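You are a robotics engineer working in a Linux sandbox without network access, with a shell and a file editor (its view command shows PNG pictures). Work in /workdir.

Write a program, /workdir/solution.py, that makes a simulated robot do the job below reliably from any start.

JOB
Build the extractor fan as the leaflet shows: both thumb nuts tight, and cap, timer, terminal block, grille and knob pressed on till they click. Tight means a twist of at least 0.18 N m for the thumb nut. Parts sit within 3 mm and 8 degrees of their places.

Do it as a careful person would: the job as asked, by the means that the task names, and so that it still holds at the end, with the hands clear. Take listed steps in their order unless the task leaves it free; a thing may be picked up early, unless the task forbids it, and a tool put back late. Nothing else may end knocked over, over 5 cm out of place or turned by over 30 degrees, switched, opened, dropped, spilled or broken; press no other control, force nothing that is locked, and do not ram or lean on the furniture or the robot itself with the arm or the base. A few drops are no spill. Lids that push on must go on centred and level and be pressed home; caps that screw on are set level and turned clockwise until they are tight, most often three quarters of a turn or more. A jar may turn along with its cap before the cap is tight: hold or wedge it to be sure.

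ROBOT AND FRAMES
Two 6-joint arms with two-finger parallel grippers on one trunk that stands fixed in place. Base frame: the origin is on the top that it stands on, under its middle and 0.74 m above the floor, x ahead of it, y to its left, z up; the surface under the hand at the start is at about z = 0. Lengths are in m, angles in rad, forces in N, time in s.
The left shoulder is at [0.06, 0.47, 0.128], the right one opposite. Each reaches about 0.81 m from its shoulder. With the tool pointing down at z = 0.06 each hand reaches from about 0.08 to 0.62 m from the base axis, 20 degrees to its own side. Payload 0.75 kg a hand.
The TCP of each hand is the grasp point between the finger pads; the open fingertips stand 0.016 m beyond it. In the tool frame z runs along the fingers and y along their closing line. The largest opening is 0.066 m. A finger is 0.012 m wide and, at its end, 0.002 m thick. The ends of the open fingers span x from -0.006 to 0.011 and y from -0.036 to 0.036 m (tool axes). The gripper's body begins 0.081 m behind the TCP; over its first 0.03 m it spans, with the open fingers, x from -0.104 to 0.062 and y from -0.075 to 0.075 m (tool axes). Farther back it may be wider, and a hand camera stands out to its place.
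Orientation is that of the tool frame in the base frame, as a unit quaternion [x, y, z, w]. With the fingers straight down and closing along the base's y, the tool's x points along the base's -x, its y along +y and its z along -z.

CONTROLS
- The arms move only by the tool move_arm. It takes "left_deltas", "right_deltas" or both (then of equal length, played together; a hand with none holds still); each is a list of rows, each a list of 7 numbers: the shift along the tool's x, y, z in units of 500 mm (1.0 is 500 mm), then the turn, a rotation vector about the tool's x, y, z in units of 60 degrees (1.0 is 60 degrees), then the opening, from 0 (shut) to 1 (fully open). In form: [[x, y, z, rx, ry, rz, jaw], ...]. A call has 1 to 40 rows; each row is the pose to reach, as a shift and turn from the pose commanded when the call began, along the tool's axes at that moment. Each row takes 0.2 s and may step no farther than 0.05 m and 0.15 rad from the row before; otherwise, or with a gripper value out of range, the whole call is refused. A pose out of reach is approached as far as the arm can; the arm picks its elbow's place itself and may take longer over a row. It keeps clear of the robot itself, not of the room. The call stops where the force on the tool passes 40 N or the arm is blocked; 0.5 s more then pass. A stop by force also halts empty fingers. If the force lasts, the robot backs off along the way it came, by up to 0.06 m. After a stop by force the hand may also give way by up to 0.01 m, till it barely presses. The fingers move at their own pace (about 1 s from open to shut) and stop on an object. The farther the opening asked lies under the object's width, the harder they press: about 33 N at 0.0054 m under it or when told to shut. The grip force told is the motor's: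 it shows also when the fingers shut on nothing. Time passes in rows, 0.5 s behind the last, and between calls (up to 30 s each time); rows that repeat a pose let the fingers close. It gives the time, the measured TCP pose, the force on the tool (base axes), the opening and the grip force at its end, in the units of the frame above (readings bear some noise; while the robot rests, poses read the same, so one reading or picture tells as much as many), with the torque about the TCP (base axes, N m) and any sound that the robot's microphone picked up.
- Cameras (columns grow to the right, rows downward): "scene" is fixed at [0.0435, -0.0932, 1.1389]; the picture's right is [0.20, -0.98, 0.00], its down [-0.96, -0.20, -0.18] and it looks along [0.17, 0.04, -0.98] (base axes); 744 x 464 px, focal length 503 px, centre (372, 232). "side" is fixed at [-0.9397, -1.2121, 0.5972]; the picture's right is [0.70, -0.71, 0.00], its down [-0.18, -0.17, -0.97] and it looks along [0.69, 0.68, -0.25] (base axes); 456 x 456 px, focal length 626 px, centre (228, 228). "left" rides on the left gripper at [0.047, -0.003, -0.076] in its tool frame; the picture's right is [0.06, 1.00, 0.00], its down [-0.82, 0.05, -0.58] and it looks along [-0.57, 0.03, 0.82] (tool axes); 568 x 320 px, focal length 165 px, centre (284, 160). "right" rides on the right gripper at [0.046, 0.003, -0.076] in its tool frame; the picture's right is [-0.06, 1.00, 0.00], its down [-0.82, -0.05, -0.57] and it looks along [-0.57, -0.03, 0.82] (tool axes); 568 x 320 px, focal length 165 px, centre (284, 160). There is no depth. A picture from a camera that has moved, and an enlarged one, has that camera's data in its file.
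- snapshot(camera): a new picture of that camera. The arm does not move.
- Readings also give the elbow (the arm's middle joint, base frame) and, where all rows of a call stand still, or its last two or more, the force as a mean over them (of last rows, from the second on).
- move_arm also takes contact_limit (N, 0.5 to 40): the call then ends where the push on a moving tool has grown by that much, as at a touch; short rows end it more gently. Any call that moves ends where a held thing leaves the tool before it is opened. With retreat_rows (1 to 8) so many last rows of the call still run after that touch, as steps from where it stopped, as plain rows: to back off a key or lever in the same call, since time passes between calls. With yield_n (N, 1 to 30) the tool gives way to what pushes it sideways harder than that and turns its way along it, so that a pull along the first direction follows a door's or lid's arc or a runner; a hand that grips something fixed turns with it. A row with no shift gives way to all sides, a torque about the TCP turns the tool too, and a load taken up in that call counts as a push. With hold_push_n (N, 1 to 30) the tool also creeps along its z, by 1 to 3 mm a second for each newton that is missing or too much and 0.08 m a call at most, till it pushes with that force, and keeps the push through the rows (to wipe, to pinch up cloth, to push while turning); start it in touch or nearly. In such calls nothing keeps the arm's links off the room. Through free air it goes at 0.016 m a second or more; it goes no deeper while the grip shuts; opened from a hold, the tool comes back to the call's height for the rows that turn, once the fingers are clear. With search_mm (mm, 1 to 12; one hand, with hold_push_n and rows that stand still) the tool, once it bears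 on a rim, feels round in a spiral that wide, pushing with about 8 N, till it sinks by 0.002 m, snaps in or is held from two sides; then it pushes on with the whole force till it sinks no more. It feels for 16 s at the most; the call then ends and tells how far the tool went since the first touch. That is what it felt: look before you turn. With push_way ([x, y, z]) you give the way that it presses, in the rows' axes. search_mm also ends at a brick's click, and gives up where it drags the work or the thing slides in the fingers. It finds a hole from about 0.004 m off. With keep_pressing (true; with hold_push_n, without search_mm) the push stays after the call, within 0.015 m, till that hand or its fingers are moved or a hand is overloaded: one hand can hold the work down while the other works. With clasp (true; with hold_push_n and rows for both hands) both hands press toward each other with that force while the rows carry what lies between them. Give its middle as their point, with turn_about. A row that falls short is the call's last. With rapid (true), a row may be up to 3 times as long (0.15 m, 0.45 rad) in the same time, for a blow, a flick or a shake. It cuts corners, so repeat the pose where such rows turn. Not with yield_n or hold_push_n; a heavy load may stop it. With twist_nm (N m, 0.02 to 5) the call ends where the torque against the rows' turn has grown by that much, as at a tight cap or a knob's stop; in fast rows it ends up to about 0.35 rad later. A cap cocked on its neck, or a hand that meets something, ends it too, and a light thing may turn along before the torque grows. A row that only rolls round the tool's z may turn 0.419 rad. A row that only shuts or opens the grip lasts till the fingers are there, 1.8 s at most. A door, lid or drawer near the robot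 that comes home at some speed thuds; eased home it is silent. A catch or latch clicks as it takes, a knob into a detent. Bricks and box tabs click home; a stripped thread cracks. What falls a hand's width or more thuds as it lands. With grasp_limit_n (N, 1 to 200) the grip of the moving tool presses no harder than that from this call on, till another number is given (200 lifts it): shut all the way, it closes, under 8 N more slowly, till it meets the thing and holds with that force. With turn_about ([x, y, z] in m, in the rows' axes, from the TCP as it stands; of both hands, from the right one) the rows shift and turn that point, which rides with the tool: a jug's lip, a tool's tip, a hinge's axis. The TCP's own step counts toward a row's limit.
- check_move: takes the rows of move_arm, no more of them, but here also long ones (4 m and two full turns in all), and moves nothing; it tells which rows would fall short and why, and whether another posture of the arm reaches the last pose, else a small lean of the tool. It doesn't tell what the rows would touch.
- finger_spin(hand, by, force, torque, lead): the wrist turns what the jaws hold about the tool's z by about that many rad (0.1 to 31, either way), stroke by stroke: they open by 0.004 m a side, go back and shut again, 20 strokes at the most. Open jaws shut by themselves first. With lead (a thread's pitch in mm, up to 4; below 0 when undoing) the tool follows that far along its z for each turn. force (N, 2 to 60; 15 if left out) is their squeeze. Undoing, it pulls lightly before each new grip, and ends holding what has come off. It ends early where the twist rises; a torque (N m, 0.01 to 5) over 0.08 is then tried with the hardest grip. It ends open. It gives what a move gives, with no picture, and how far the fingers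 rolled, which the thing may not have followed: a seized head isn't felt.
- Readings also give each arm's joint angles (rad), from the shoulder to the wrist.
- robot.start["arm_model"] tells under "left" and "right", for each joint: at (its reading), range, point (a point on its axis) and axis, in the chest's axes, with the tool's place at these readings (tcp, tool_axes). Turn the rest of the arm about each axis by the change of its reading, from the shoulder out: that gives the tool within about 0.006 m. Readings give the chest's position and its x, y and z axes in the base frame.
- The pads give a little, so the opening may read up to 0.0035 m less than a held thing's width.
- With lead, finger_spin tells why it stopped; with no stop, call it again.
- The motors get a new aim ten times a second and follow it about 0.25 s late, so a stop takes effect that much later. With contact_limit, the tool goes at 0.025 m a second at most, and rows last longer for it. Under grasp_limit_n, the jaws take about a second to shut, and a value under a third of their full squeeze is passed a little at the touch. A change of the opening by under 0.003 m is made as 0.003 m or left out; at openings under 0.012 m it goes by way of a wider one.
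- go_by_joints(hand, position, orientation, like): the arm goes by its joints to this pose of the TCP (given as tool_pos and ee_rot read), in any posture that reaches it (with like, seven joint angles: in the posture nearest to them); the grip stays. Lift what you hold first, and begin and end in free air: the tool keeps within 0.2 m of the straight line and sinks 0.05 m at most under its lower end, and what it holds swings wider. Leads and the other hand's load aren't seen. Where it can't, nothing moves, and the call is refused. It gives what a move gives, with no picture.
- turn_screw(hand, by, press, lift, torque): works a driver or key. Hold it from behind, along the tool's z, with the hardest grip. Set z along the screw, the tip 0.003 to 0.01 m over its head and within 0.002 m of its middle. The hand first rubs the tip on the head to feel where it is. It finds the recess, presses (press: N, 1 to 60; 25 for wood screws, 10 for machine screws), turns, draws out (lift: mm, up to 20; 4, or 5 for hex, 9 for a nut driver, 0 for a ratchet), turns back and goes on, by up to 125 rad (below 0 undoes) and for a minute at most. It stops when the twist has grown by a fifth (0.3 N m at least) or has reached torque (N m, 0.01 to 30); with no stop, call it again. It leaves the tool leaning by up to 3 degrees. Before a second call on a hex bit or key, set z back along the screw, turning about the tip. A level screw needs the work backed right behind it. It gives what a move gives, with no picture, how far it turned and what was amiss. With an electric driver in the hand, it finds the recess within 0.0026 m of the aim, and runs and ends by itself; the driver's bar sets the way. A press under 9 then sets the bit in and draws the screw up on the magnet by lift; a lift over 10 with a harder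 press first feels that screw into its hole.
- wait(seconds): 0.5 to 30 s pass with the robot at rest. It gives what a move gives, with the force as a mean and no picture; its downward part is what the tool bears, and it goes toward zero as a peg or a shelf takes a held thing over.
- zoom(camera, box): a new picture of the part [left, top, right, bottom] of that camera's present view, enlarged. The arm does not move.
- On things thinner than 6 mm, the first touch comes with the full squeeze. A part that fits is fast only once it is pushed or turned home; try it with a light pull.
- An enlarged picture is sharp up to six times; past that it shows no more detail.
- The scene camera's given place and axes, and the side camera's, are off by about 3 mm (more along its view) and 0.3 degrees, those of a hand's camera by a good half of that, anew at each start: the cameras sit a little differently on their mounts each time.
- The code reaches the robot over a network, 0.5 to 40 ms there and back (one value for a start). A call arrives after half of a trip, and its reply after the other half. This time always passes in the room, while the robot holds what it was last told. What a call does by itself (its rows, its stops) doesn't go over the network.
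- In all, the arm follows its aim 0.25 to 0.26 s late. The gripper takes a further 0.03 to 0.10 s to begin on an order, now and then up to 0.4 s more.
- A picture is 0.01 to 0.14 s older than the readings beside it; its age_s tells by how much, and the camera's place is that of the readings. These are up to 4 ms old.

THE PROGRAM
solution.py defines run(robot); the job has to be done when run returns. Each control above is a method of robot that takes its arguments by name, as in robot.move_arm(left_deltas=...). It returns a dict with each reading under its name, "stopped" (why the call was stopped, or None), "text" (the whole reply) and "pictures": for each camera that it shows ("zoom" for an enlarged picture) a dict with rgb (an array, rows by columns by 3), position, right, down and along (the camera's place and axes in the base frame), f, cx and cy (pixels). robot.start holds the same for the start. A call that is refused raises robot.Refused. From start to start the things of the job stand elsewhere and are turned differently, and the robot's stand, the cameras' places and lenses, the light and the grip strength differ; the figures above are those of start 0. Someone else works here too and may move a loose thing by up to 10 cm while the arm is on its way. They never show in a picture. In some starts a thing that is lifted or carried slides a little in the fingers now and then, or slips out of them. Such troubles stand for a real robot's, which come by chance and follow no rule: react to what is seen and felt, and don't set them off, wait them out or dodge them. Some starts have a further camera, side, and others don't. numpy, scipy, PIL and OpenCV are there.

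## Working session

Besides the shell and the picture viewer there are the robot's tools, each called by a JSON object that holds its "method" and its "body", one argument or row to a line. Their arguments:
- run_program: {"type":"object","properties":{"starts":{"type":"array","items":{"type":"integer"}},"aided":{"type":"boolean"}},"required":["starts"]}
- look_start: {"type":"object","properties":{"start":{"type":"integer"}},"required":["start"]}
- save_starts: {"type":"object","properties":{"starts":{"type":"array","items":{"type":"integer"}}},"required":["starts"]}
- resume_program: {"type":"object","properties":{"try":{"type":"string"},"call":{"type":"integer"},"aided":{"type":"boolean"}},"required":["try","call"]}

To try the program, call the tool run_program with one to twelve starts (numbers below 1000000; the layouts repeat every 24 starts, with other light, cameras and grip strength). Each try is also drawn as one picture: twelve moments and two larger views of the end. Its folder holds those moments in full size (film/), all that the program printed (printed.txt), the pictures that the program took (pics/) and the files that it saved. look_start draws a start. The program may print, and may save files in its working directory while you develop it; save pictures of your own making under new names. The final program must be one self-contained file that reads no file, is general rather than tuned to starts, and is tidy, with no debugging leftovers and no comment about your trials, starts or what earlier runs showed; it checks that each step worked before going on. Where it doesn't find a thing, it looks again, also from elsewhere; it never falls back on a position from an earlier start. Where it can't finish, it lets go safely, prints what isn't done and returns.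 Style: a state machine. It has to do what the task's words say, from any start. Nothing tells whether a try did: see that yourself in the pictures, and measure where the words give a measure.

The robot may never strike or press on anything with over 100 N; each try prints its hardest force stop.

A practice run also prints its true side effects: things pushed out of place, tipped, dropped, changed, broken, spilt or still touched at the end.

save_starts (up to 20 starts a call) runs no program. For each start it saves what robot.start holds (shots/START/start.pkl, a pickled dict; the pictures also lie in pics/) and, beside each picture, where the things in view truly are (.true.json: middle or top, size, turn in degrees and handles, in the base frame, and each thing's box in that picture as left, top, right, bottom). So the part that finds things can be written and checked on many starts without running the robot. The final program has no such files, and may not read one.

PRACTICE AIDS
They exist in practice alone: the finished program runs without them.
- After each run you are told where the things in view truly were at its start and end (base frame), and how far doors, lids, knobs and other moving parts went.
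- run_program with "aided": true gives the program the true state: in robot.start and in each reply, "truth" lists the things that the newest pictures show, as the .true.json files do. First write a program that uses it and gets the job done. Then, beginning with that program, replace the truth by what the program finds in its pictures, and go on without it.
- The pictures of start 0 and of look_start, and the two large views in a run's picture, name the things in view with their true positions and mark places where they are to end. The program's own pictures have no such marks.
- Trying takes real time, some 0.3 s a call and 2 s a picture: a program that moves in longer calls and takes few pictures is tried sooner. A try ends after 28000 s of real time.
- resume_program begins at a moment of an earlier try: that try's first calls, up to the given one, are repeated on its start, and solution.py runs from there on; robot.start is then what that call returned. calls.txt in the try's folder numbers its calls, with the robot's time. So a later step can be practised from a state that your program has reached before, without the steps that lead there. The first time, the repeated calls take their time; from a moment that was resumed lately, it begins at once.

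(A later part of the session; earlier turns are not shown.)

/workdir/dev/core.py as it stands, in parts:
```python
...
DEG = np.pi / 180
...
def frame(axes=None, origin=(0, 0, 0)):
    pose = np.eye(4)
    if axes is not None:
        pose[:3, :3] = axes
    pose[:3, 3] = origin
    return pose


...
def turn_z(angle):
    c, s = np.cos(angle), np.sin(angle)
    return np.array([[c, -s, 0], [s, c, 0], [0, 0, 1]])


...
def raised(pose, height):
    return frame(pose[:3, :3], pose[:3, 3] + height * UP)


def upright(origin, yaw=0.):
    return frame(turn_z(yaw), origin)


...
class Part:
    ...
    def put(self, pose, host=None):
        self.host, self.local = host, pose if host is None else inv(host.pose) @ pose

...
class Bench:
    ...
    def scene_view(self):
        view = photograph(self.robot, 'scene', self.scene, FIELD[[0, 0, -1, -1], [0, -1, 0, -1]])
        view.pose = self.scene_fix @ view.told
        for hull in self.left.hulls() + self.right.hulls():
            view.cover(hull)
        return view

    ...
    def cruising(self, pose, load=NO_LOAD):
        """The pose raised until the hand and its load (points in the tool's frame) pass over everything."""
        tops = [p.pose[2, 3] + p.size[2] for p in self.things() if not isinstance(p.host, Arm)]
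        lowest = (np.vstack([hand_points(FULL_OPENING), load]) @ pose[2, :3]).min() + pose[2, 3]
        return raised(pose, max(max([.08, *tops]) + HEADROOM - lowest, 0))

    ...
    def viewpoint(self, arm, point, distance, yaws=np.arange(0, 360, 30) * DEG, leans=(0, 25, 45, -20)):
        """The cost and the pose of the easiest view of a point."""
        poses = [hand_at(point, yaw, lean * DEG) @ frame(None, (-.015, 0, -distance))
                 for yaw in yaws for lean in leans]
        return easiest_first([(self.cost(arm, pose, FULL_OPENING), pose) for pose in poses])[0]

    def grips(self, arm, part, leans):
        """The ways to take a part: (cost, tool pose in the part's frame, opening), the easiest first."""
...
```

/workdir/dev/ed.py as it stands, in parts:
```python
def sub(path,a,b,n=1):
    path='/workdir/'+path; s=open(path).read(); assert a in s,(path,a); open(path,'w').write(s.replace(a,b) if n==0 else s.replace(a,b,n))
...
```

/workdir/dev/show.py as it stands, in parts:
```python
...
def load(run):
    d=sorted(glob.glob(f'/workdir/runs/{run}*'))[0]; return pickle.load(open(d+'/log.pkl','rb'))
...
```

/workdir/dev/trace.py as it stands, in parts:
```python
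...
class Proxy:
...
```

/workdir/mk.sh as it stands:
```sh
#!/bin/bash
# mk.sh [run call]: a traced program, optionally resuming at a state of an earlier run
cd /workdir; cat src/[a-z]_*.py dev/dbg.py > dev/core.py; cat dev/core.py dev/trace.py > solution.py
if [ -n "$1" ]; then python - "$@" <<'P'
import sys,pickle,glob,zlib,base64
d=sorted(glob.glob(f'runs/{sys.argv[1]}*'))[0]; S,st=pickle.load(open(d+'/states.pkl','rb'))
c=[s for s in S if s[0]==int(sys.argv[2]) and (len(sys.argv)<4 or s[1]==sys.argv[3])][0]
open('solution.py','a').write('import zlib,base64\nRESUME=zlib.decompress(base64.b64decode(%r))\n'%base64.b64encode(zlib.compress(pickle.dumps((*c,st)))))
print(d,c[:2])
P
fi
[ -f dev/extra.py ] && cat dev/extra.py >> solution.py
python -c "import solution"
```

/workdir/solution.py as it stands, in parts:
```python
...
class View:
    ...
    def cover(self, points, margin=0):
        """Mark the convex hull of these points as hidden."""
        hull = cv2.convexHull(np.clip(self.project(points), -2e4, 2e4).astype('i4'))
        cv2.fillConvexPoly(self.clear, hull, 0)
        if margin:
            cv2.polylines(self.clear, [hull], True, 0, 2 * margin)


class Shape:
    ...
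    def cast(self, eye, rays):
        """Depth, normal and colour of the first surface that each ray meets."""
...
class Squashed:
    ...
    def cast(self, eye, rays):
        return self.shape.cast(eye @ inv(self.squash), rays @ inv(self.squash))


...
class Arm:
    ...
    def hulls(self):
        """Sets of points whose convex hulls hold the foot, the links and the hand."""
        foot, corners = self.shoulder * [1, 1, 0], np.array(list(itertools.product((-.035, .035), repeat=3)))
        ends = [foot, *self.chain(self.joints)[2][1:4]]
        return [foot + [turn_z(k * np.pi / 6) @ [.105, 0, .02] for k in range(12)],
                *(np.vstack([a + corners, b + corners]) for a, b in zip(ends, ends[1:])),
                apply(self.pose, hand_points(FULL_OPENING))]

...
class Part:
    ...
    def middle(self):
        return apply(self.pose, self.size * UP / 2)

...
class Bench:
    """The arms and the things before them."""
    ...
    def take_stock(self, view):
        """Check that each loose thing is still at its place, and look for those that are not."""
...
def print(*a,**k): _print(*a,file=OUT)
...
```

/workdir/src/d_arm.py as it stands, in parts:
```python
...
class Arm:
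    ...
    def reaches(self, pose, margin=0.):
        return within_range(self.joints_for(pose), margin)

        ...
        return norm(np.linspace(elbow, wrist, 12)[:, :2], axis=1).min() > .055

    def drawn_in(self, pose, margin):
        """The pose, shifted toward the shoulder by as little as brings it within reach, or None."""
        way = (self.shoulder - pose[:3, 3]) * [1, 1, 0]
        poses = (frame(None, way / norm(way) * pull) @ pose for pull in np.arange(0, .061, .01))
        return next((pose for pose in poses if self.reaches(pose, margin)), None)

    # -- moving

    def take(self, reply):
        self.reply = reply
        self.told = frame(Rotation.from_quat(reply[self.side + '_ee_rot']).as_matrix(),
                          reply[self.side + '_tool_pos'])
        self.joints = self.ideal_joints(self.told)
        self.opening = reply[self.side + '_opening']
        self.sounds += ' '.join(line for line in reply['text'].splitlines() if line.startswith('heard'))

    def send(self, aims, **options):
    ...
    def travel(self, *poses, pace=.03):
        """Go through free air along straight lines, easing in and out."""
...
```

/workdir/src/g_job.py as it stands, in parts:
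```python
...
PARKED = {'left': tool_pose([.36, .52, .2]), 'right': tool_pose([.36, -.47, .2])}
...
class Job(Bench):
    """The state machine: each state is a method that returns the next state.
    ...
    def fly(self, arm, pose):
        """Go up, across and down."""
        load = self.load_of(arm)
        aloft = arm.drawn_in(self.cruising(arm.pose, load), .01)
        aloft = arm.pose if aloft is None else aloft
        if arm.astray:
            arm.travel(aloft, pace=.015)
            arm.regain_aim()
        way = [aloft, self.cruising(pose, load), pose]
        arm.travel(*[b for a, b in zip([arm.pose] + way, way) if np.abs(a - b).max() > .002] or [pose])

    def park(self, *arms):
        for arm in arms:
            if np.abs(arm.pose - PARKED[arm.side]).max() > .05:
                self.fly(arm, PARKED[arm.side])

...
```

```bash
cd /workdir && python -c "
import json; print(json.load(open('shots/2000/pics/000_scene.true.json')))" | cut -c1-900; cat > dev/t70.py <<'P'
import sys,glob,json,os,pickle; sys.path[:0]=['/workdir']
from solution import *
import builtins; print=builtins.print
names={'back plate':'fan back plate','motor':'motor','impeller':'impeller','cap':'spinner cap','terminal block':'terminal','capacitor':'capacitor','timer':'timer','hood':'fan hood','thumb nut':'thumb nut','filter pad':'filter pad','knob':'timer knob','grille':'grille'}
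class R: pass
gain=np.array(eval(sys.argv[1]))
for d in sorted(glob.glob('shots/20[01]?'))[int(sys.argv[2])::2]:
    r=R(); r.start=pickle.load(open(d+'/start.pkl','rb')); p=r.start['pictures']['scene']; p['rgb']=np.clip(p['rgb']*gain,0,255).astype('u1')
    T=json.load(open(d+'/pics/000_scene.true.json')); T=T if isinstance(T,list) else T['things']
    B=Bench(r); v=B.scene
    for h in B.left.hulls()+B.right.hulls(): v.cover(h)
    B.take_stock(v); out=[]
    for q in B.parts:
        t=[x for x in T if names[q.name] in x['name'] and not(q.name=='timer' and 'knob' in x['name'])]
        if not t: out.append(q.name+':hidden'+('' if not q.known else '+false')); continue
        if not q.known: out.append(q.name+':missed'); continue
        e=min(norm(np.array(x.get('middle') or x.get('top'))[:2]-q.middle[:2]) for x in t)
        if e>.02: out.append(f'{q.name}:{e:.3f}')
    print(d,v.cast.round(2),out,flush=True)
P
(python dev/t70.py "(1,1,1)" 0 > /tmp/a.txt 2>&1 & python dev/t70.py "(1.15,.95,.85)" 0 > /tmp/b.txt 2>&1; wait; python dev/t70.py "(.82,1,1.15)" 0 > /tmp/c.txt 2>&1); cat /tmp/a.txt /tmp/b.txt /tmp/c.txt
```

```text
{'time_s': 0.0, 'things': [{'name': 'fan back plate', 'centre': [0.384, 0.124, 0.04], 'size': [0.2, 0.16, 0.08], 'yaw': 0.0, 'tilt': 0, 'foot_top_z': [0.0, 0.08], 'box': [261, 122, 344, 224]}, {'name': 'fan motor', 'centre': [0.425, 0.335, 0.03], 'size': [0.042, 0.042, 0.051], 'yaw': -89.0, 'tilt': 0, 'foot_top_z': [0.004, 0.055], 'box': [188, 141, 211, 164]}, {'name': 'impeller', 'centre': [0.406, 0.467, 0.014], 'size': [0.092, 0.092, 0.019], 'yaw': -89.0, 'tilt': 0, 'foot_top_z': [0.004, 0.023], 'box': [110, 140, 158, 184]}, {'name': 'capacitor', 'centre': [0.18, 0.315, 0.019], 'size': [0.022, 0.022, 0.038], 'yaw': -164.0, 'tilt': 0, 'foot_top_z':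 [0.0, 0.038], 'box': [190, 264, 207, 279]}, {'name': 'fan hood', 'centre': [0.409, -0.132, 0.047], 'size': [0.2, 0.16, 0.085], 'yaw': -90.0, 'tilt': 0, 'foot_top_z': [0.004, 0.089], 'box': [380, 116, 485, 204]}, {'name': 'filter pad', 'centre
Traceback (most recent call last):
  File "/workdir/dev/t70.py", line 17, in <module>
    e=min(norm(np.array(x.get('middle') or x.get('top'))[:2]-q.middle[:2]) for x in t)
  File "/workdir/dev/t70.py", line 17, in <genexpr>
    e=min(norm(np.array(x.get('middle') or x.get('top'))[:2]-q.middle[:2]) for x in t)
               ~~~~~~~~~~~~~~~~~~~~~~~~~~~~~~~~~~~~~~~~~^^^^
IndexError: too many indices for array: array is 0-dimensional, but 1 were indexed
Traceback (most recent call last):
  File "/workdir/dev/t70.py", line 17, in <module>
    e=min(norm(np.array(x.get('middle') or x.get('top'))[:2]-q.middle[:2]) for x in t)
  File "/workdir/dev/t70.py", line 17, in <genexpr>
    e=min(norm(np.array(x.get('middle') or x.get('top'))[:2]-q.middle[:2]) for x in t)
               ~~~~~~~~~~~~~~~~~~~~~~~~~~~~~~~~~~~~~~~~~^^^^
IndexError: too many indices for array: array is 0-dimensional, but 1 were indexed
Traceback (most recent call last):
  File "/workdir/dev/t70.py", line 17, in <module>
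    e=min(norm(np.array(x.get('middle') or x.get('top'))[:2]-q.middle[:2]) for x in t)
  File "/workdir/dev/t70.py", line 17, in <genexpr>
    e=min(norm(np.array(x.get('middle') or x.get('top'))[:2]-q.middle[:2]) for x in t)
               ~~~~~~~~~~~~~~~~~~~~~~~~~~~~~~~~~~~~~~~~~^^^^
IndexError: too many indices for array: array is 0-dimensional, but 1 were indexed
```

```bash
cd /workdir && sed -i "s/x.get('middle') or x.get('top')/x['centre']/" dev/t70.py; (python dev/t70.py "(1,1,1)" 0 > /tmp/a.txt 2>&1 & python dev/t70.py "(1.15,.95,.85)" 0 > /tmp/b.txt 2>&1; wait; python dev/t70.py "(.82,1,1.15)" 0 > /tmp/c.txt 2>&1); cat /tmp/a.txt; echo; cat /tmp/b.txt; echo; cat /tmp/c.txt
```

```text
shots/2000 [-0.   -0.    0.01] []
shots/2002 [-0.   -0.02  0.02] []
shots/2004 [-0.   -0.04  0.07] []
shots/2006 [-0.    0.01 -0.03] []
shots/2008 [-0.    0.01  0.05] []
shots/2010 [-0.   -0.03  0.08] []
shots/2012 [-0.   -0.    0.02] []
shots/2014 [-0.    0.03 -0.03] []
shots/2016 [-0.   -0.01  0.03] []
shots/2018 [-0.   -0.    0.02] []

shots/2000 [-0.    0.17 -0.09] []
shots/2002 [-0.    0.16 -0.07] []
shots/2004 [-0.    0.13 -0.03] []
shots/2006 [-0.    0.19 -0.13] []
shots/2008 [-0.    0.19 -0.05] []
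shots/2010 [-0.    0.15 -0.02] []
shots/2012 [-0.    0.18 -0.08] []
shots/2014 [-0.    0.2  -0.13] []
shots/2016 [-0.    0.17 -0.07] []
shots/2018 [-0.    0.17 -0.08] []

shots/2000 [-0.   -0.19  0.14] []
shots/2002 [-0.   -0.21  0.15] []
shots/2004 [-0.   -0.23  0.19] []
shots/2006 [-0.   -0.17  0.09] []
shots/2008 [-0.   -0.18  0.17] []
shots/2010 [-0.   -0.21  0.21] []
shots/2012 [-0.   -0.19  0.14] []
shots/2014 [-0.   -0.16  0.09] []
shots/2016 [-0.   -0.19  0.15] []
shots/2018 [-0.   -0.19  0.14] []
```

```bash
cd /workdir && python - <<'P'
import sys; sys.path[:0]=['dev']
from ed import sub
sub('src/d_arm.py','''    # -- moving

    def take(''','''    def stood_off(self, pose):
        """The pose, shifted away from the shoulder until the hand has room there to turn and to pass it."""
        way = (pose[:3, 3] - self.shoulder) * [1, 1, 0]
        shifted = frame(None, way * max(.24 / norm(way) - 1, 0)) @ pose
        return shifted if self.reaches(shifted) else pose

    # -- moving

    def take(''')
sub('src/g_job.py','''        way = [aloft, self.cruising(pose, load), pose]
''','''        over = self.cruising(pose, load)
        way = [aloft, arm.stood_off(aloft), arm.stood_off(over), over, pose]
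''')
P
cat > dev/extra.py <<'P'
def run(robot):
    global JOB
    import builtins
    J=JOB=Job(Proxy(robot)); J.park(*J.arms); J.take_stock(J.scene_view()); arm=J.left; nut=J.nuts[0]; J.todo=[nut]
    for r in (.125,.15,.18):
        for b in (-95,-70,-45,-20):
            spot=arm.shoulder*[1,1,0]+turn_z(b*DEG)[:,0]*r; nut.put(upright(spot)); res=[]
            c,pose=J.viewpoint(arm,nut.middle,.073); G=J.grips(arm,nut,[0]) or J.grips(arm,nut,[25,-25,40,52])
            goals=[('view',pose)]*int(c<np.inf)+[('grip',raised(nut.pose@G[0][1],.04)),('low',raised(nut.pose@G[0][1],.012))] if G else [('view',pose)]*int(c<np.inf)
            for name,g in goals+[('park',PARKED['left'])]*2:
                try:
                    if name=='park': J.park(arm)
                    elif name=='low': arm.travel(g,pace=.012)
                    else: J.fly(arm,g)
                    res.append(name+' ok')
                except Trouble as t: res.append(name+' '+str(t)[:70])
            builtins.print(r,b,spot.round(3)[:2],res)
P
./mk.sh
```

```text
(no output)
```

{"method": "run_program", "body": {
  "starts": [327],
  "aided": true
}}

```text
start 327: the program ran to its end; ended at 221 s after 62 calls; force stops 1, the hardest at 40 N; side effects: none; picture: runs/053_start327/film.png
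truly, at the start (base frame, m): fan back plate middle [0.412, 0.098, 0.04], turned -86.0 degrees; fan motor middle [0.42, 0.28, 0.03], turned -90.0 degrees; impeller middle [0.403, 0.413, 0.014], turned -90.0 degrees; capacitor middle [0.265, 0.27, 0.023], turned -90.0 degrees; fan hood middle [0.4, -0.175, 0.047], turned -90.0 degrees; filter pad middle [0.258, -0.24, 0.013], turned -90.0 degrees; spinner cap middle [0.365, 0.33, 0.011], turned -90.0 degrees; timer module middle [0.34, 0.27, 0.02], turned -90.0 degrees; terminal block middle [0.179, 0.278, 0.008], turned 136.0 degrees; thumb nut middle [0.166, -0.21, 0.008], turned 49.0 degrees; thumb nut middle [0.165, -0.076, 0.008], turned -7.0 degrees; round grille middle [0.287, 0.387, 0.022], turned -45.0 degrees; timer knob middle [0.307, 0.491, 0.007], turned 58.0 degrees; purple face cloth middle [0.347, -0.433, 0.018], its own corners [[0.353, -0.424, 0.003], [0.462, -0.379, 0.003], [0.301, -0.505, 0.003], [0.203, -0.389, 0.004]], 34% lying open; bathroom cleaner spray middle [0.437, -0.722, 0.25], turned -8.0 degrees; sanitiser spray middle [0.308, -0.731, 0.25], turned -5.0 degrees
truly, at the end (base frame, m): fan back plate middle [0.412, 0.098, 0.04], turned -86.0 degrees; fan motor middle [0.42, 0.28, 0.03], turned -90.0 degrees; impeller middle [0.403, 0.413, 0.014], turned -90.0 degrees; capacitor middle [0.265, 0.27, 0.023], turned -90.0 degrees; fan hood middle [0.4, -0.175, 0.047], turned -90.0 degrees; filter pad middle [0.258, -0.24, 0.013], turned -90.0 degrees; spinner cap middle [0.365, 0.33, 0.011], turned -90.0 degrees; timer module middle [0.34, 0.27, 0.02], turned -90.0 degrees; terminal block middle [0.179, 0.278, 0.008], turned 136.0 degrees; thumb nut middle [0.166, -0.21, 0.008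], turned 49.0 degrees; thumb nut middle [0.165, -0.076, 0.008], turned -7.0 degrees; round grille middle [0.287, 0.387, 0.022], turned -45.0 degrees; timer knob middle [0.307, 0.491, 0.007], turned 58.0 degrees; purple face cloth middle [0.347, -0.433, 0.018], its own corners [[0.353, -0.424, 0.003], [0.462, -0.379, 0.003], [0.301, -0.505, 0.003], [0.203, -0.389, 0.004]], 34% lying open; green parts tray middle [0.345, 0.355, 0.006], turned -90.0 degrees; bathroom cleaner spray middle [0.437, -0.722, 0.25], turned -8.0 degrees
0.125 -95 [0.049 0.345] ['view ok', 'grip ok', 'low ok', 'park ok', 'park ok']
0.125 -70 [0.103 0.353] ['view ok', 'grip ok', 'low ok', 'park ok', 'park ok']
0.125 -45 [0.148 0.382] ['view ok', 'grip ok', 'low ok', 'park stopped in row 5 (left hand): the force on the tool passed its limit a', 'park ok']
0.125 -20 [0.177 0.427] ['view ok', 'grip ok', 'low ok', 'park ok', 'park ok']
0.15 -95 [0.047 0.321] ['view ok', 'grip ok', 'low ok', 'park ok', 'park ok']
0.15 -70 [0.111 0.329] ['view ok', 'grip ok', 'low ok', 'park ok', 'park ok']
0.15 -45 [0.166 0.364] ['view ok', 'grip ok', 'low ok', 'park ok', 'park ok']
0.15 -20 [0.201 0.419] ['view ok', 'grip ok', 'low ok', 'park ok', 'park ok']
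0.18 -95 [0.044 0.291] ['view ok', 'grip ok', 'low ok', 'park ok', 'park ok']
0.18 -70 [0.122 0.301] ['view ok', 'grip ok', 'low ok', 'park ok', 'park ok']
0.18 -45 [0.187 0.343] ['view ok', 'grip ok', 'low ok', 'park ok', 'park ok']
0.18 -20 [0.229 0.408] ['view ok', 'grip ok', 'low ok', 'park ok', 'park ok']
```

```bash
cd /workdir && echo "Arm.stood_off=lambda s,p:p" >> solution.py
```

```text
(no output)
```

{"method": "run_program", "body": {
  "starts": [327],
  "aided": true
}}

```text
start 327: the program ran to its end; ended at 187 s after 62 calls; force stops 1, the hardest at 40 N; side effects: none; picture: runs/054_start327/film.png
truly, at the start (base frame, m): fan back plate middle [0.412, 0.098, 0.04], turned -86.0 degrees; fan motor middle [0.42, 0.28, 0.03], turned -90.0 degrees; impeller middle [0.403, 0.413, 0.014], turned -90.0 degrees; capacitor middle [0.265, 0.27, 0.023], turned -90.0 degrees; fan hood middle [0.4, -0.175, 0.047], turned -90.0 degrees; filter pad middle [0.258, -0.24, 0.013], turned -90.0 degrees; spinner cap middle [0.365, 0.33, 0.011], turned -90.0 degrees; timer module middle [0.34, 0.27, 0.02], turned -90.0 degrees; terminal block middle [0.179, 0.278, 0.008], turned 136.0 degrees; thumb nut middle [0.166, -0.21, 0.008], turned 49.0 degrees; thumb nut middle [0.165, -0.076, 0.008], turned -7.0 degrees; round grille middle [0.287, 0.387, 0.022], turned -45.0 degrees; timer knob middle [0.307, 0.491, 0.007], turned 58.0 degrees; purple face cloth middle [0.347, -0.433, 0.018], its own corners [[0.353, -0.424, 0.003], [0.462, -0.379, 0.003], [0.301, -0.505, 0.003], [0.203, -0.389, 0.004]], 34% lying open; bathroom cleaner spray middle [0.437, -0.722, 0.25], turned -8.0 degrees; sanitiser spray middle [0.308, -0.731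, 0.25], turned -5.0 degrees
truly, at the end (base frame, m): fan back plate middle [0.412, 0.098, 0.04], turned -86.0 degrees; fan motor middle [0.42, 0.28, 0.03], turned -90.0 degrees; impeller middle [0.403, 0.413, 0.014], turned -90.0 degrees; capacitor middle [0.265, 0.27, 0.023], turned -90.0 degrees; fan hood middle [0.4, -0.175, 0.047], turned -90.0 degrees; filter pad middle [0.258, -0.24, 0.013], turned -90.0 degrees; spinner cap middle [0.365, 0.33, 0.011], turned -90.0 degrees; timer module middle [0.34, 0.27, 0.02], turned -90.0 degrees; terminal block middle [0.179, 0.278, 0.008], turned 136.0 degrees; thumb nut middle [0.166, -0.21, 0.008], turned 49.0 degrees; thumb nut middle [0.165, -0.076, 0.008], turned -7.0 degrees; round grille middle [0.287, 0.387, 0.022], turned -45.0 degrees; timer knob middle [0.307, 0.491, 0.007], turned 58.0 degrees; purple face cloth middle [0.347, -0.433, 0.018], its own corners [[0.353, -0.424, 0.003], [0.462, -0.379, 0.003], [0.301, -0.505, 0.003], [0.203, -0.389, 0.004]], 34% lying open; green parts tray middle [0.345, 0.355, 0.006], turned -90.0 degrees; bathroom cleaner spray middle [0.437, -0.722, 0.25], turned -8.0 degrees
0.125 -95 [0.049 0.345] ['view ok', 'grip ok', 'low ok', 'park ok', 'park ok']
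0.125 -70 [0.103 0.353] ['view ok', 'grip ok', 'low ok', 'park ok', 'park ok']
0.125 -45 [0.148 0.382] ['view ok', 'grip ok', 'low ok', 'park stopped in row 4 (left hand): the force on the tool passed its limit a', 'park ok']
0.125 -20 [0.177 0.427] ['view ok', 'grip ok', 'low ok', 'park ok', 'park ok']
0.15 -95 [0.047 0.321] ['view ok', 'grip ok', 'low ok', 'park ok', 'park ok']
0.15 -70 [0.111 0.329] ['view ok', 'grip ok', 'low ok', 'park ok', 'park ok']
0.15 -45 [0.166 0.364] ['view ok', 'grip ok', 'low ok', 'park ok', 'park ok']
0.15 -20 [0.201 0.419] ['view ok', 'grip ok', 'low ok', 'park ok', 'park ok']
0.18 -95 [0.044 0.291] ['view ok', 'grip ok', 'low ok', 'park ok', 'park ok']
0.18 -70 [0.122 0.301] ['view ok', 'grip ok', 'low ok', 'park ok', 'park ok']
0.18 -45 [0.187 0.343] ['view ok', 'grip ok', 'low ok', 'park ok', 'park ok']
0.18 -20 [0.229 0.408] ['view ok', 'grip ok', 'low ok', 'park ok', 'park ok']
```

```bash
cd /workdir && python - <<'P'
import sys; sys.path[:0]=['dev']
from ed import sub
sub('src/d_arm.py','''    def stood_off(self, pose):
        """The pose, shifted away from the shoulder until the hand has room there to turn and to pass it."""
        way = (pose[:3, 3] - self.shoulder) * [1, 1, 0]
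        shifted = frame(None, way * max(.24 / norm(way) - 1, 0)) @ pose
        return shifted if self.reaches(shifted) else pose

''','')
sub('src/g_job.py','''        over = self.cruising(pose, load)
        way = [aloft, arm.stood_off(aloft), arm.stood_off(over), over, pose]
''','''        way = [aloft, self.cruising(pose, load), pose]
''')
P
mv dev/extra.py dev/e8.py; ./mk.sh; diff -r dev/src_final1 src
```

```text
diff -r dev/src_final1/b_vision.py src/b_vision.py
18a19
>         self.cast = np.zeros(3)     # what its camera is known to add to each tone
diff -r dev/src_final1/d_arm.py src/d_arm.py
334a335
>     box = None
342,343c343,346
<             return View(robot.zoom(camera=camera, box=box)['pictures']['zoom'])
<     return View(robot.snapshot(camera=camera)['pictures'][camera])
---
>     view = View(robot.zoom(camera=camera, box=box)['pictures']['zoom'] if box else
>                 robot.snapshot(camera=camera)['pictures'][camera])
>     view.cast = wide.cast
>     return view
diff -r dev/src_final1/e_parts.py src/e_parts.py
26c26
<         self.ruled_out = []     # places where it seemed to be, but was not
---
>         self.ruled_out = []     # the last few places where it seemed to be, but was not
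142,143c142,145
< # How likely a part is at each place: less so toward the leaflet, whose print looks like parts, and not in the mast.
< PLAUSIBLE = np.interp(FIELD[..., 0], (.47, .52), (1, .15)) * (norm(FIELD, axis=2) > .06)
---
> # How likely a part is at each place: less so toward the leaflet, whose print looks like parts, and not at all
> # within the robot's mast or feet.
> PLAUSIBLE = (np.interp(FIELD[..., 0], (.47, .52), (1, .15)) * (norm(FIELD, axis=2) > .06)
>              * (norm(np.abs(FIELD) - [.06, .47, 0], axis=2) > .115))
157a160,165
> def cast_of(views, points):
>     """A camera's colour cast, judged at these points, most of which lie on the bare table."""
>     colours = [view.sample(pixels, .7)[view.shows(pixels)] for view in views for pixels in [view.project(points)]]
>     return (np.median(tone(np.vstack([TABLE, *colours])), 0) - tone(TABLE)) * [0, 1, 1]
> 
> 
159,162c167,170
<     """What the light and the camera add to each tone, judged by the table's top."""
<     tones = tone(view.rgb[::4, ::4]).reshape(-1, 3) - tone(TABLE)
<     table = tones[(np.abs(tones) < [.45, .12, .15]).all(1)]
<     return np.median(table, 0) if len(table) > 200 else np.zeros(3)
---
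>     """What is added to each tone of a picture: its camera's cast, and a brightness judged by the table's top."""
>     tones = tone(view.rgb[::4, ::4]).reshape(-1, 3) - tone(TABLE) - view.cast
>     table = tones[(np.abs(tones) < [.45, .12, .15]).all(1), 0]
>     return view.cast + [np.median(table) if len(table) > 200 else 0, 0, 0]
diff -r dev/src_final1/f_bench.py src/f_bench.py
54a55
>         self.scene.cast = cast_of([self.scene], FIELD[::4, ::4].reshape(-1, 3))
206,207c207,208
<         """Look at the back plate from all round, to learn where the hand truly is."""
<         plate, rough, sightings = self.plate, self.plate.pose, []
---
>         """Look at the back plate from all round, to learn where the hand truly is and how its camera sees colours."""
>         plate, rough, sightings, views = self.plate, self.plate.pose, [], []
224a226
>                 views.append(view)
232a235
>         arm.wide.cast = cast_of(views, apply(plate.pose, (norm(plate.size[:2]) / 2 + .012) * RING))
diff -r dev/src_final1/g_job.py src/g_job.py
236c236
<             part.ruled_out.append(part.pose[:3, 3])
---
>             part.ruled_out = [*part.ruled_out[-5:], part.pose[:3, 3]]
```

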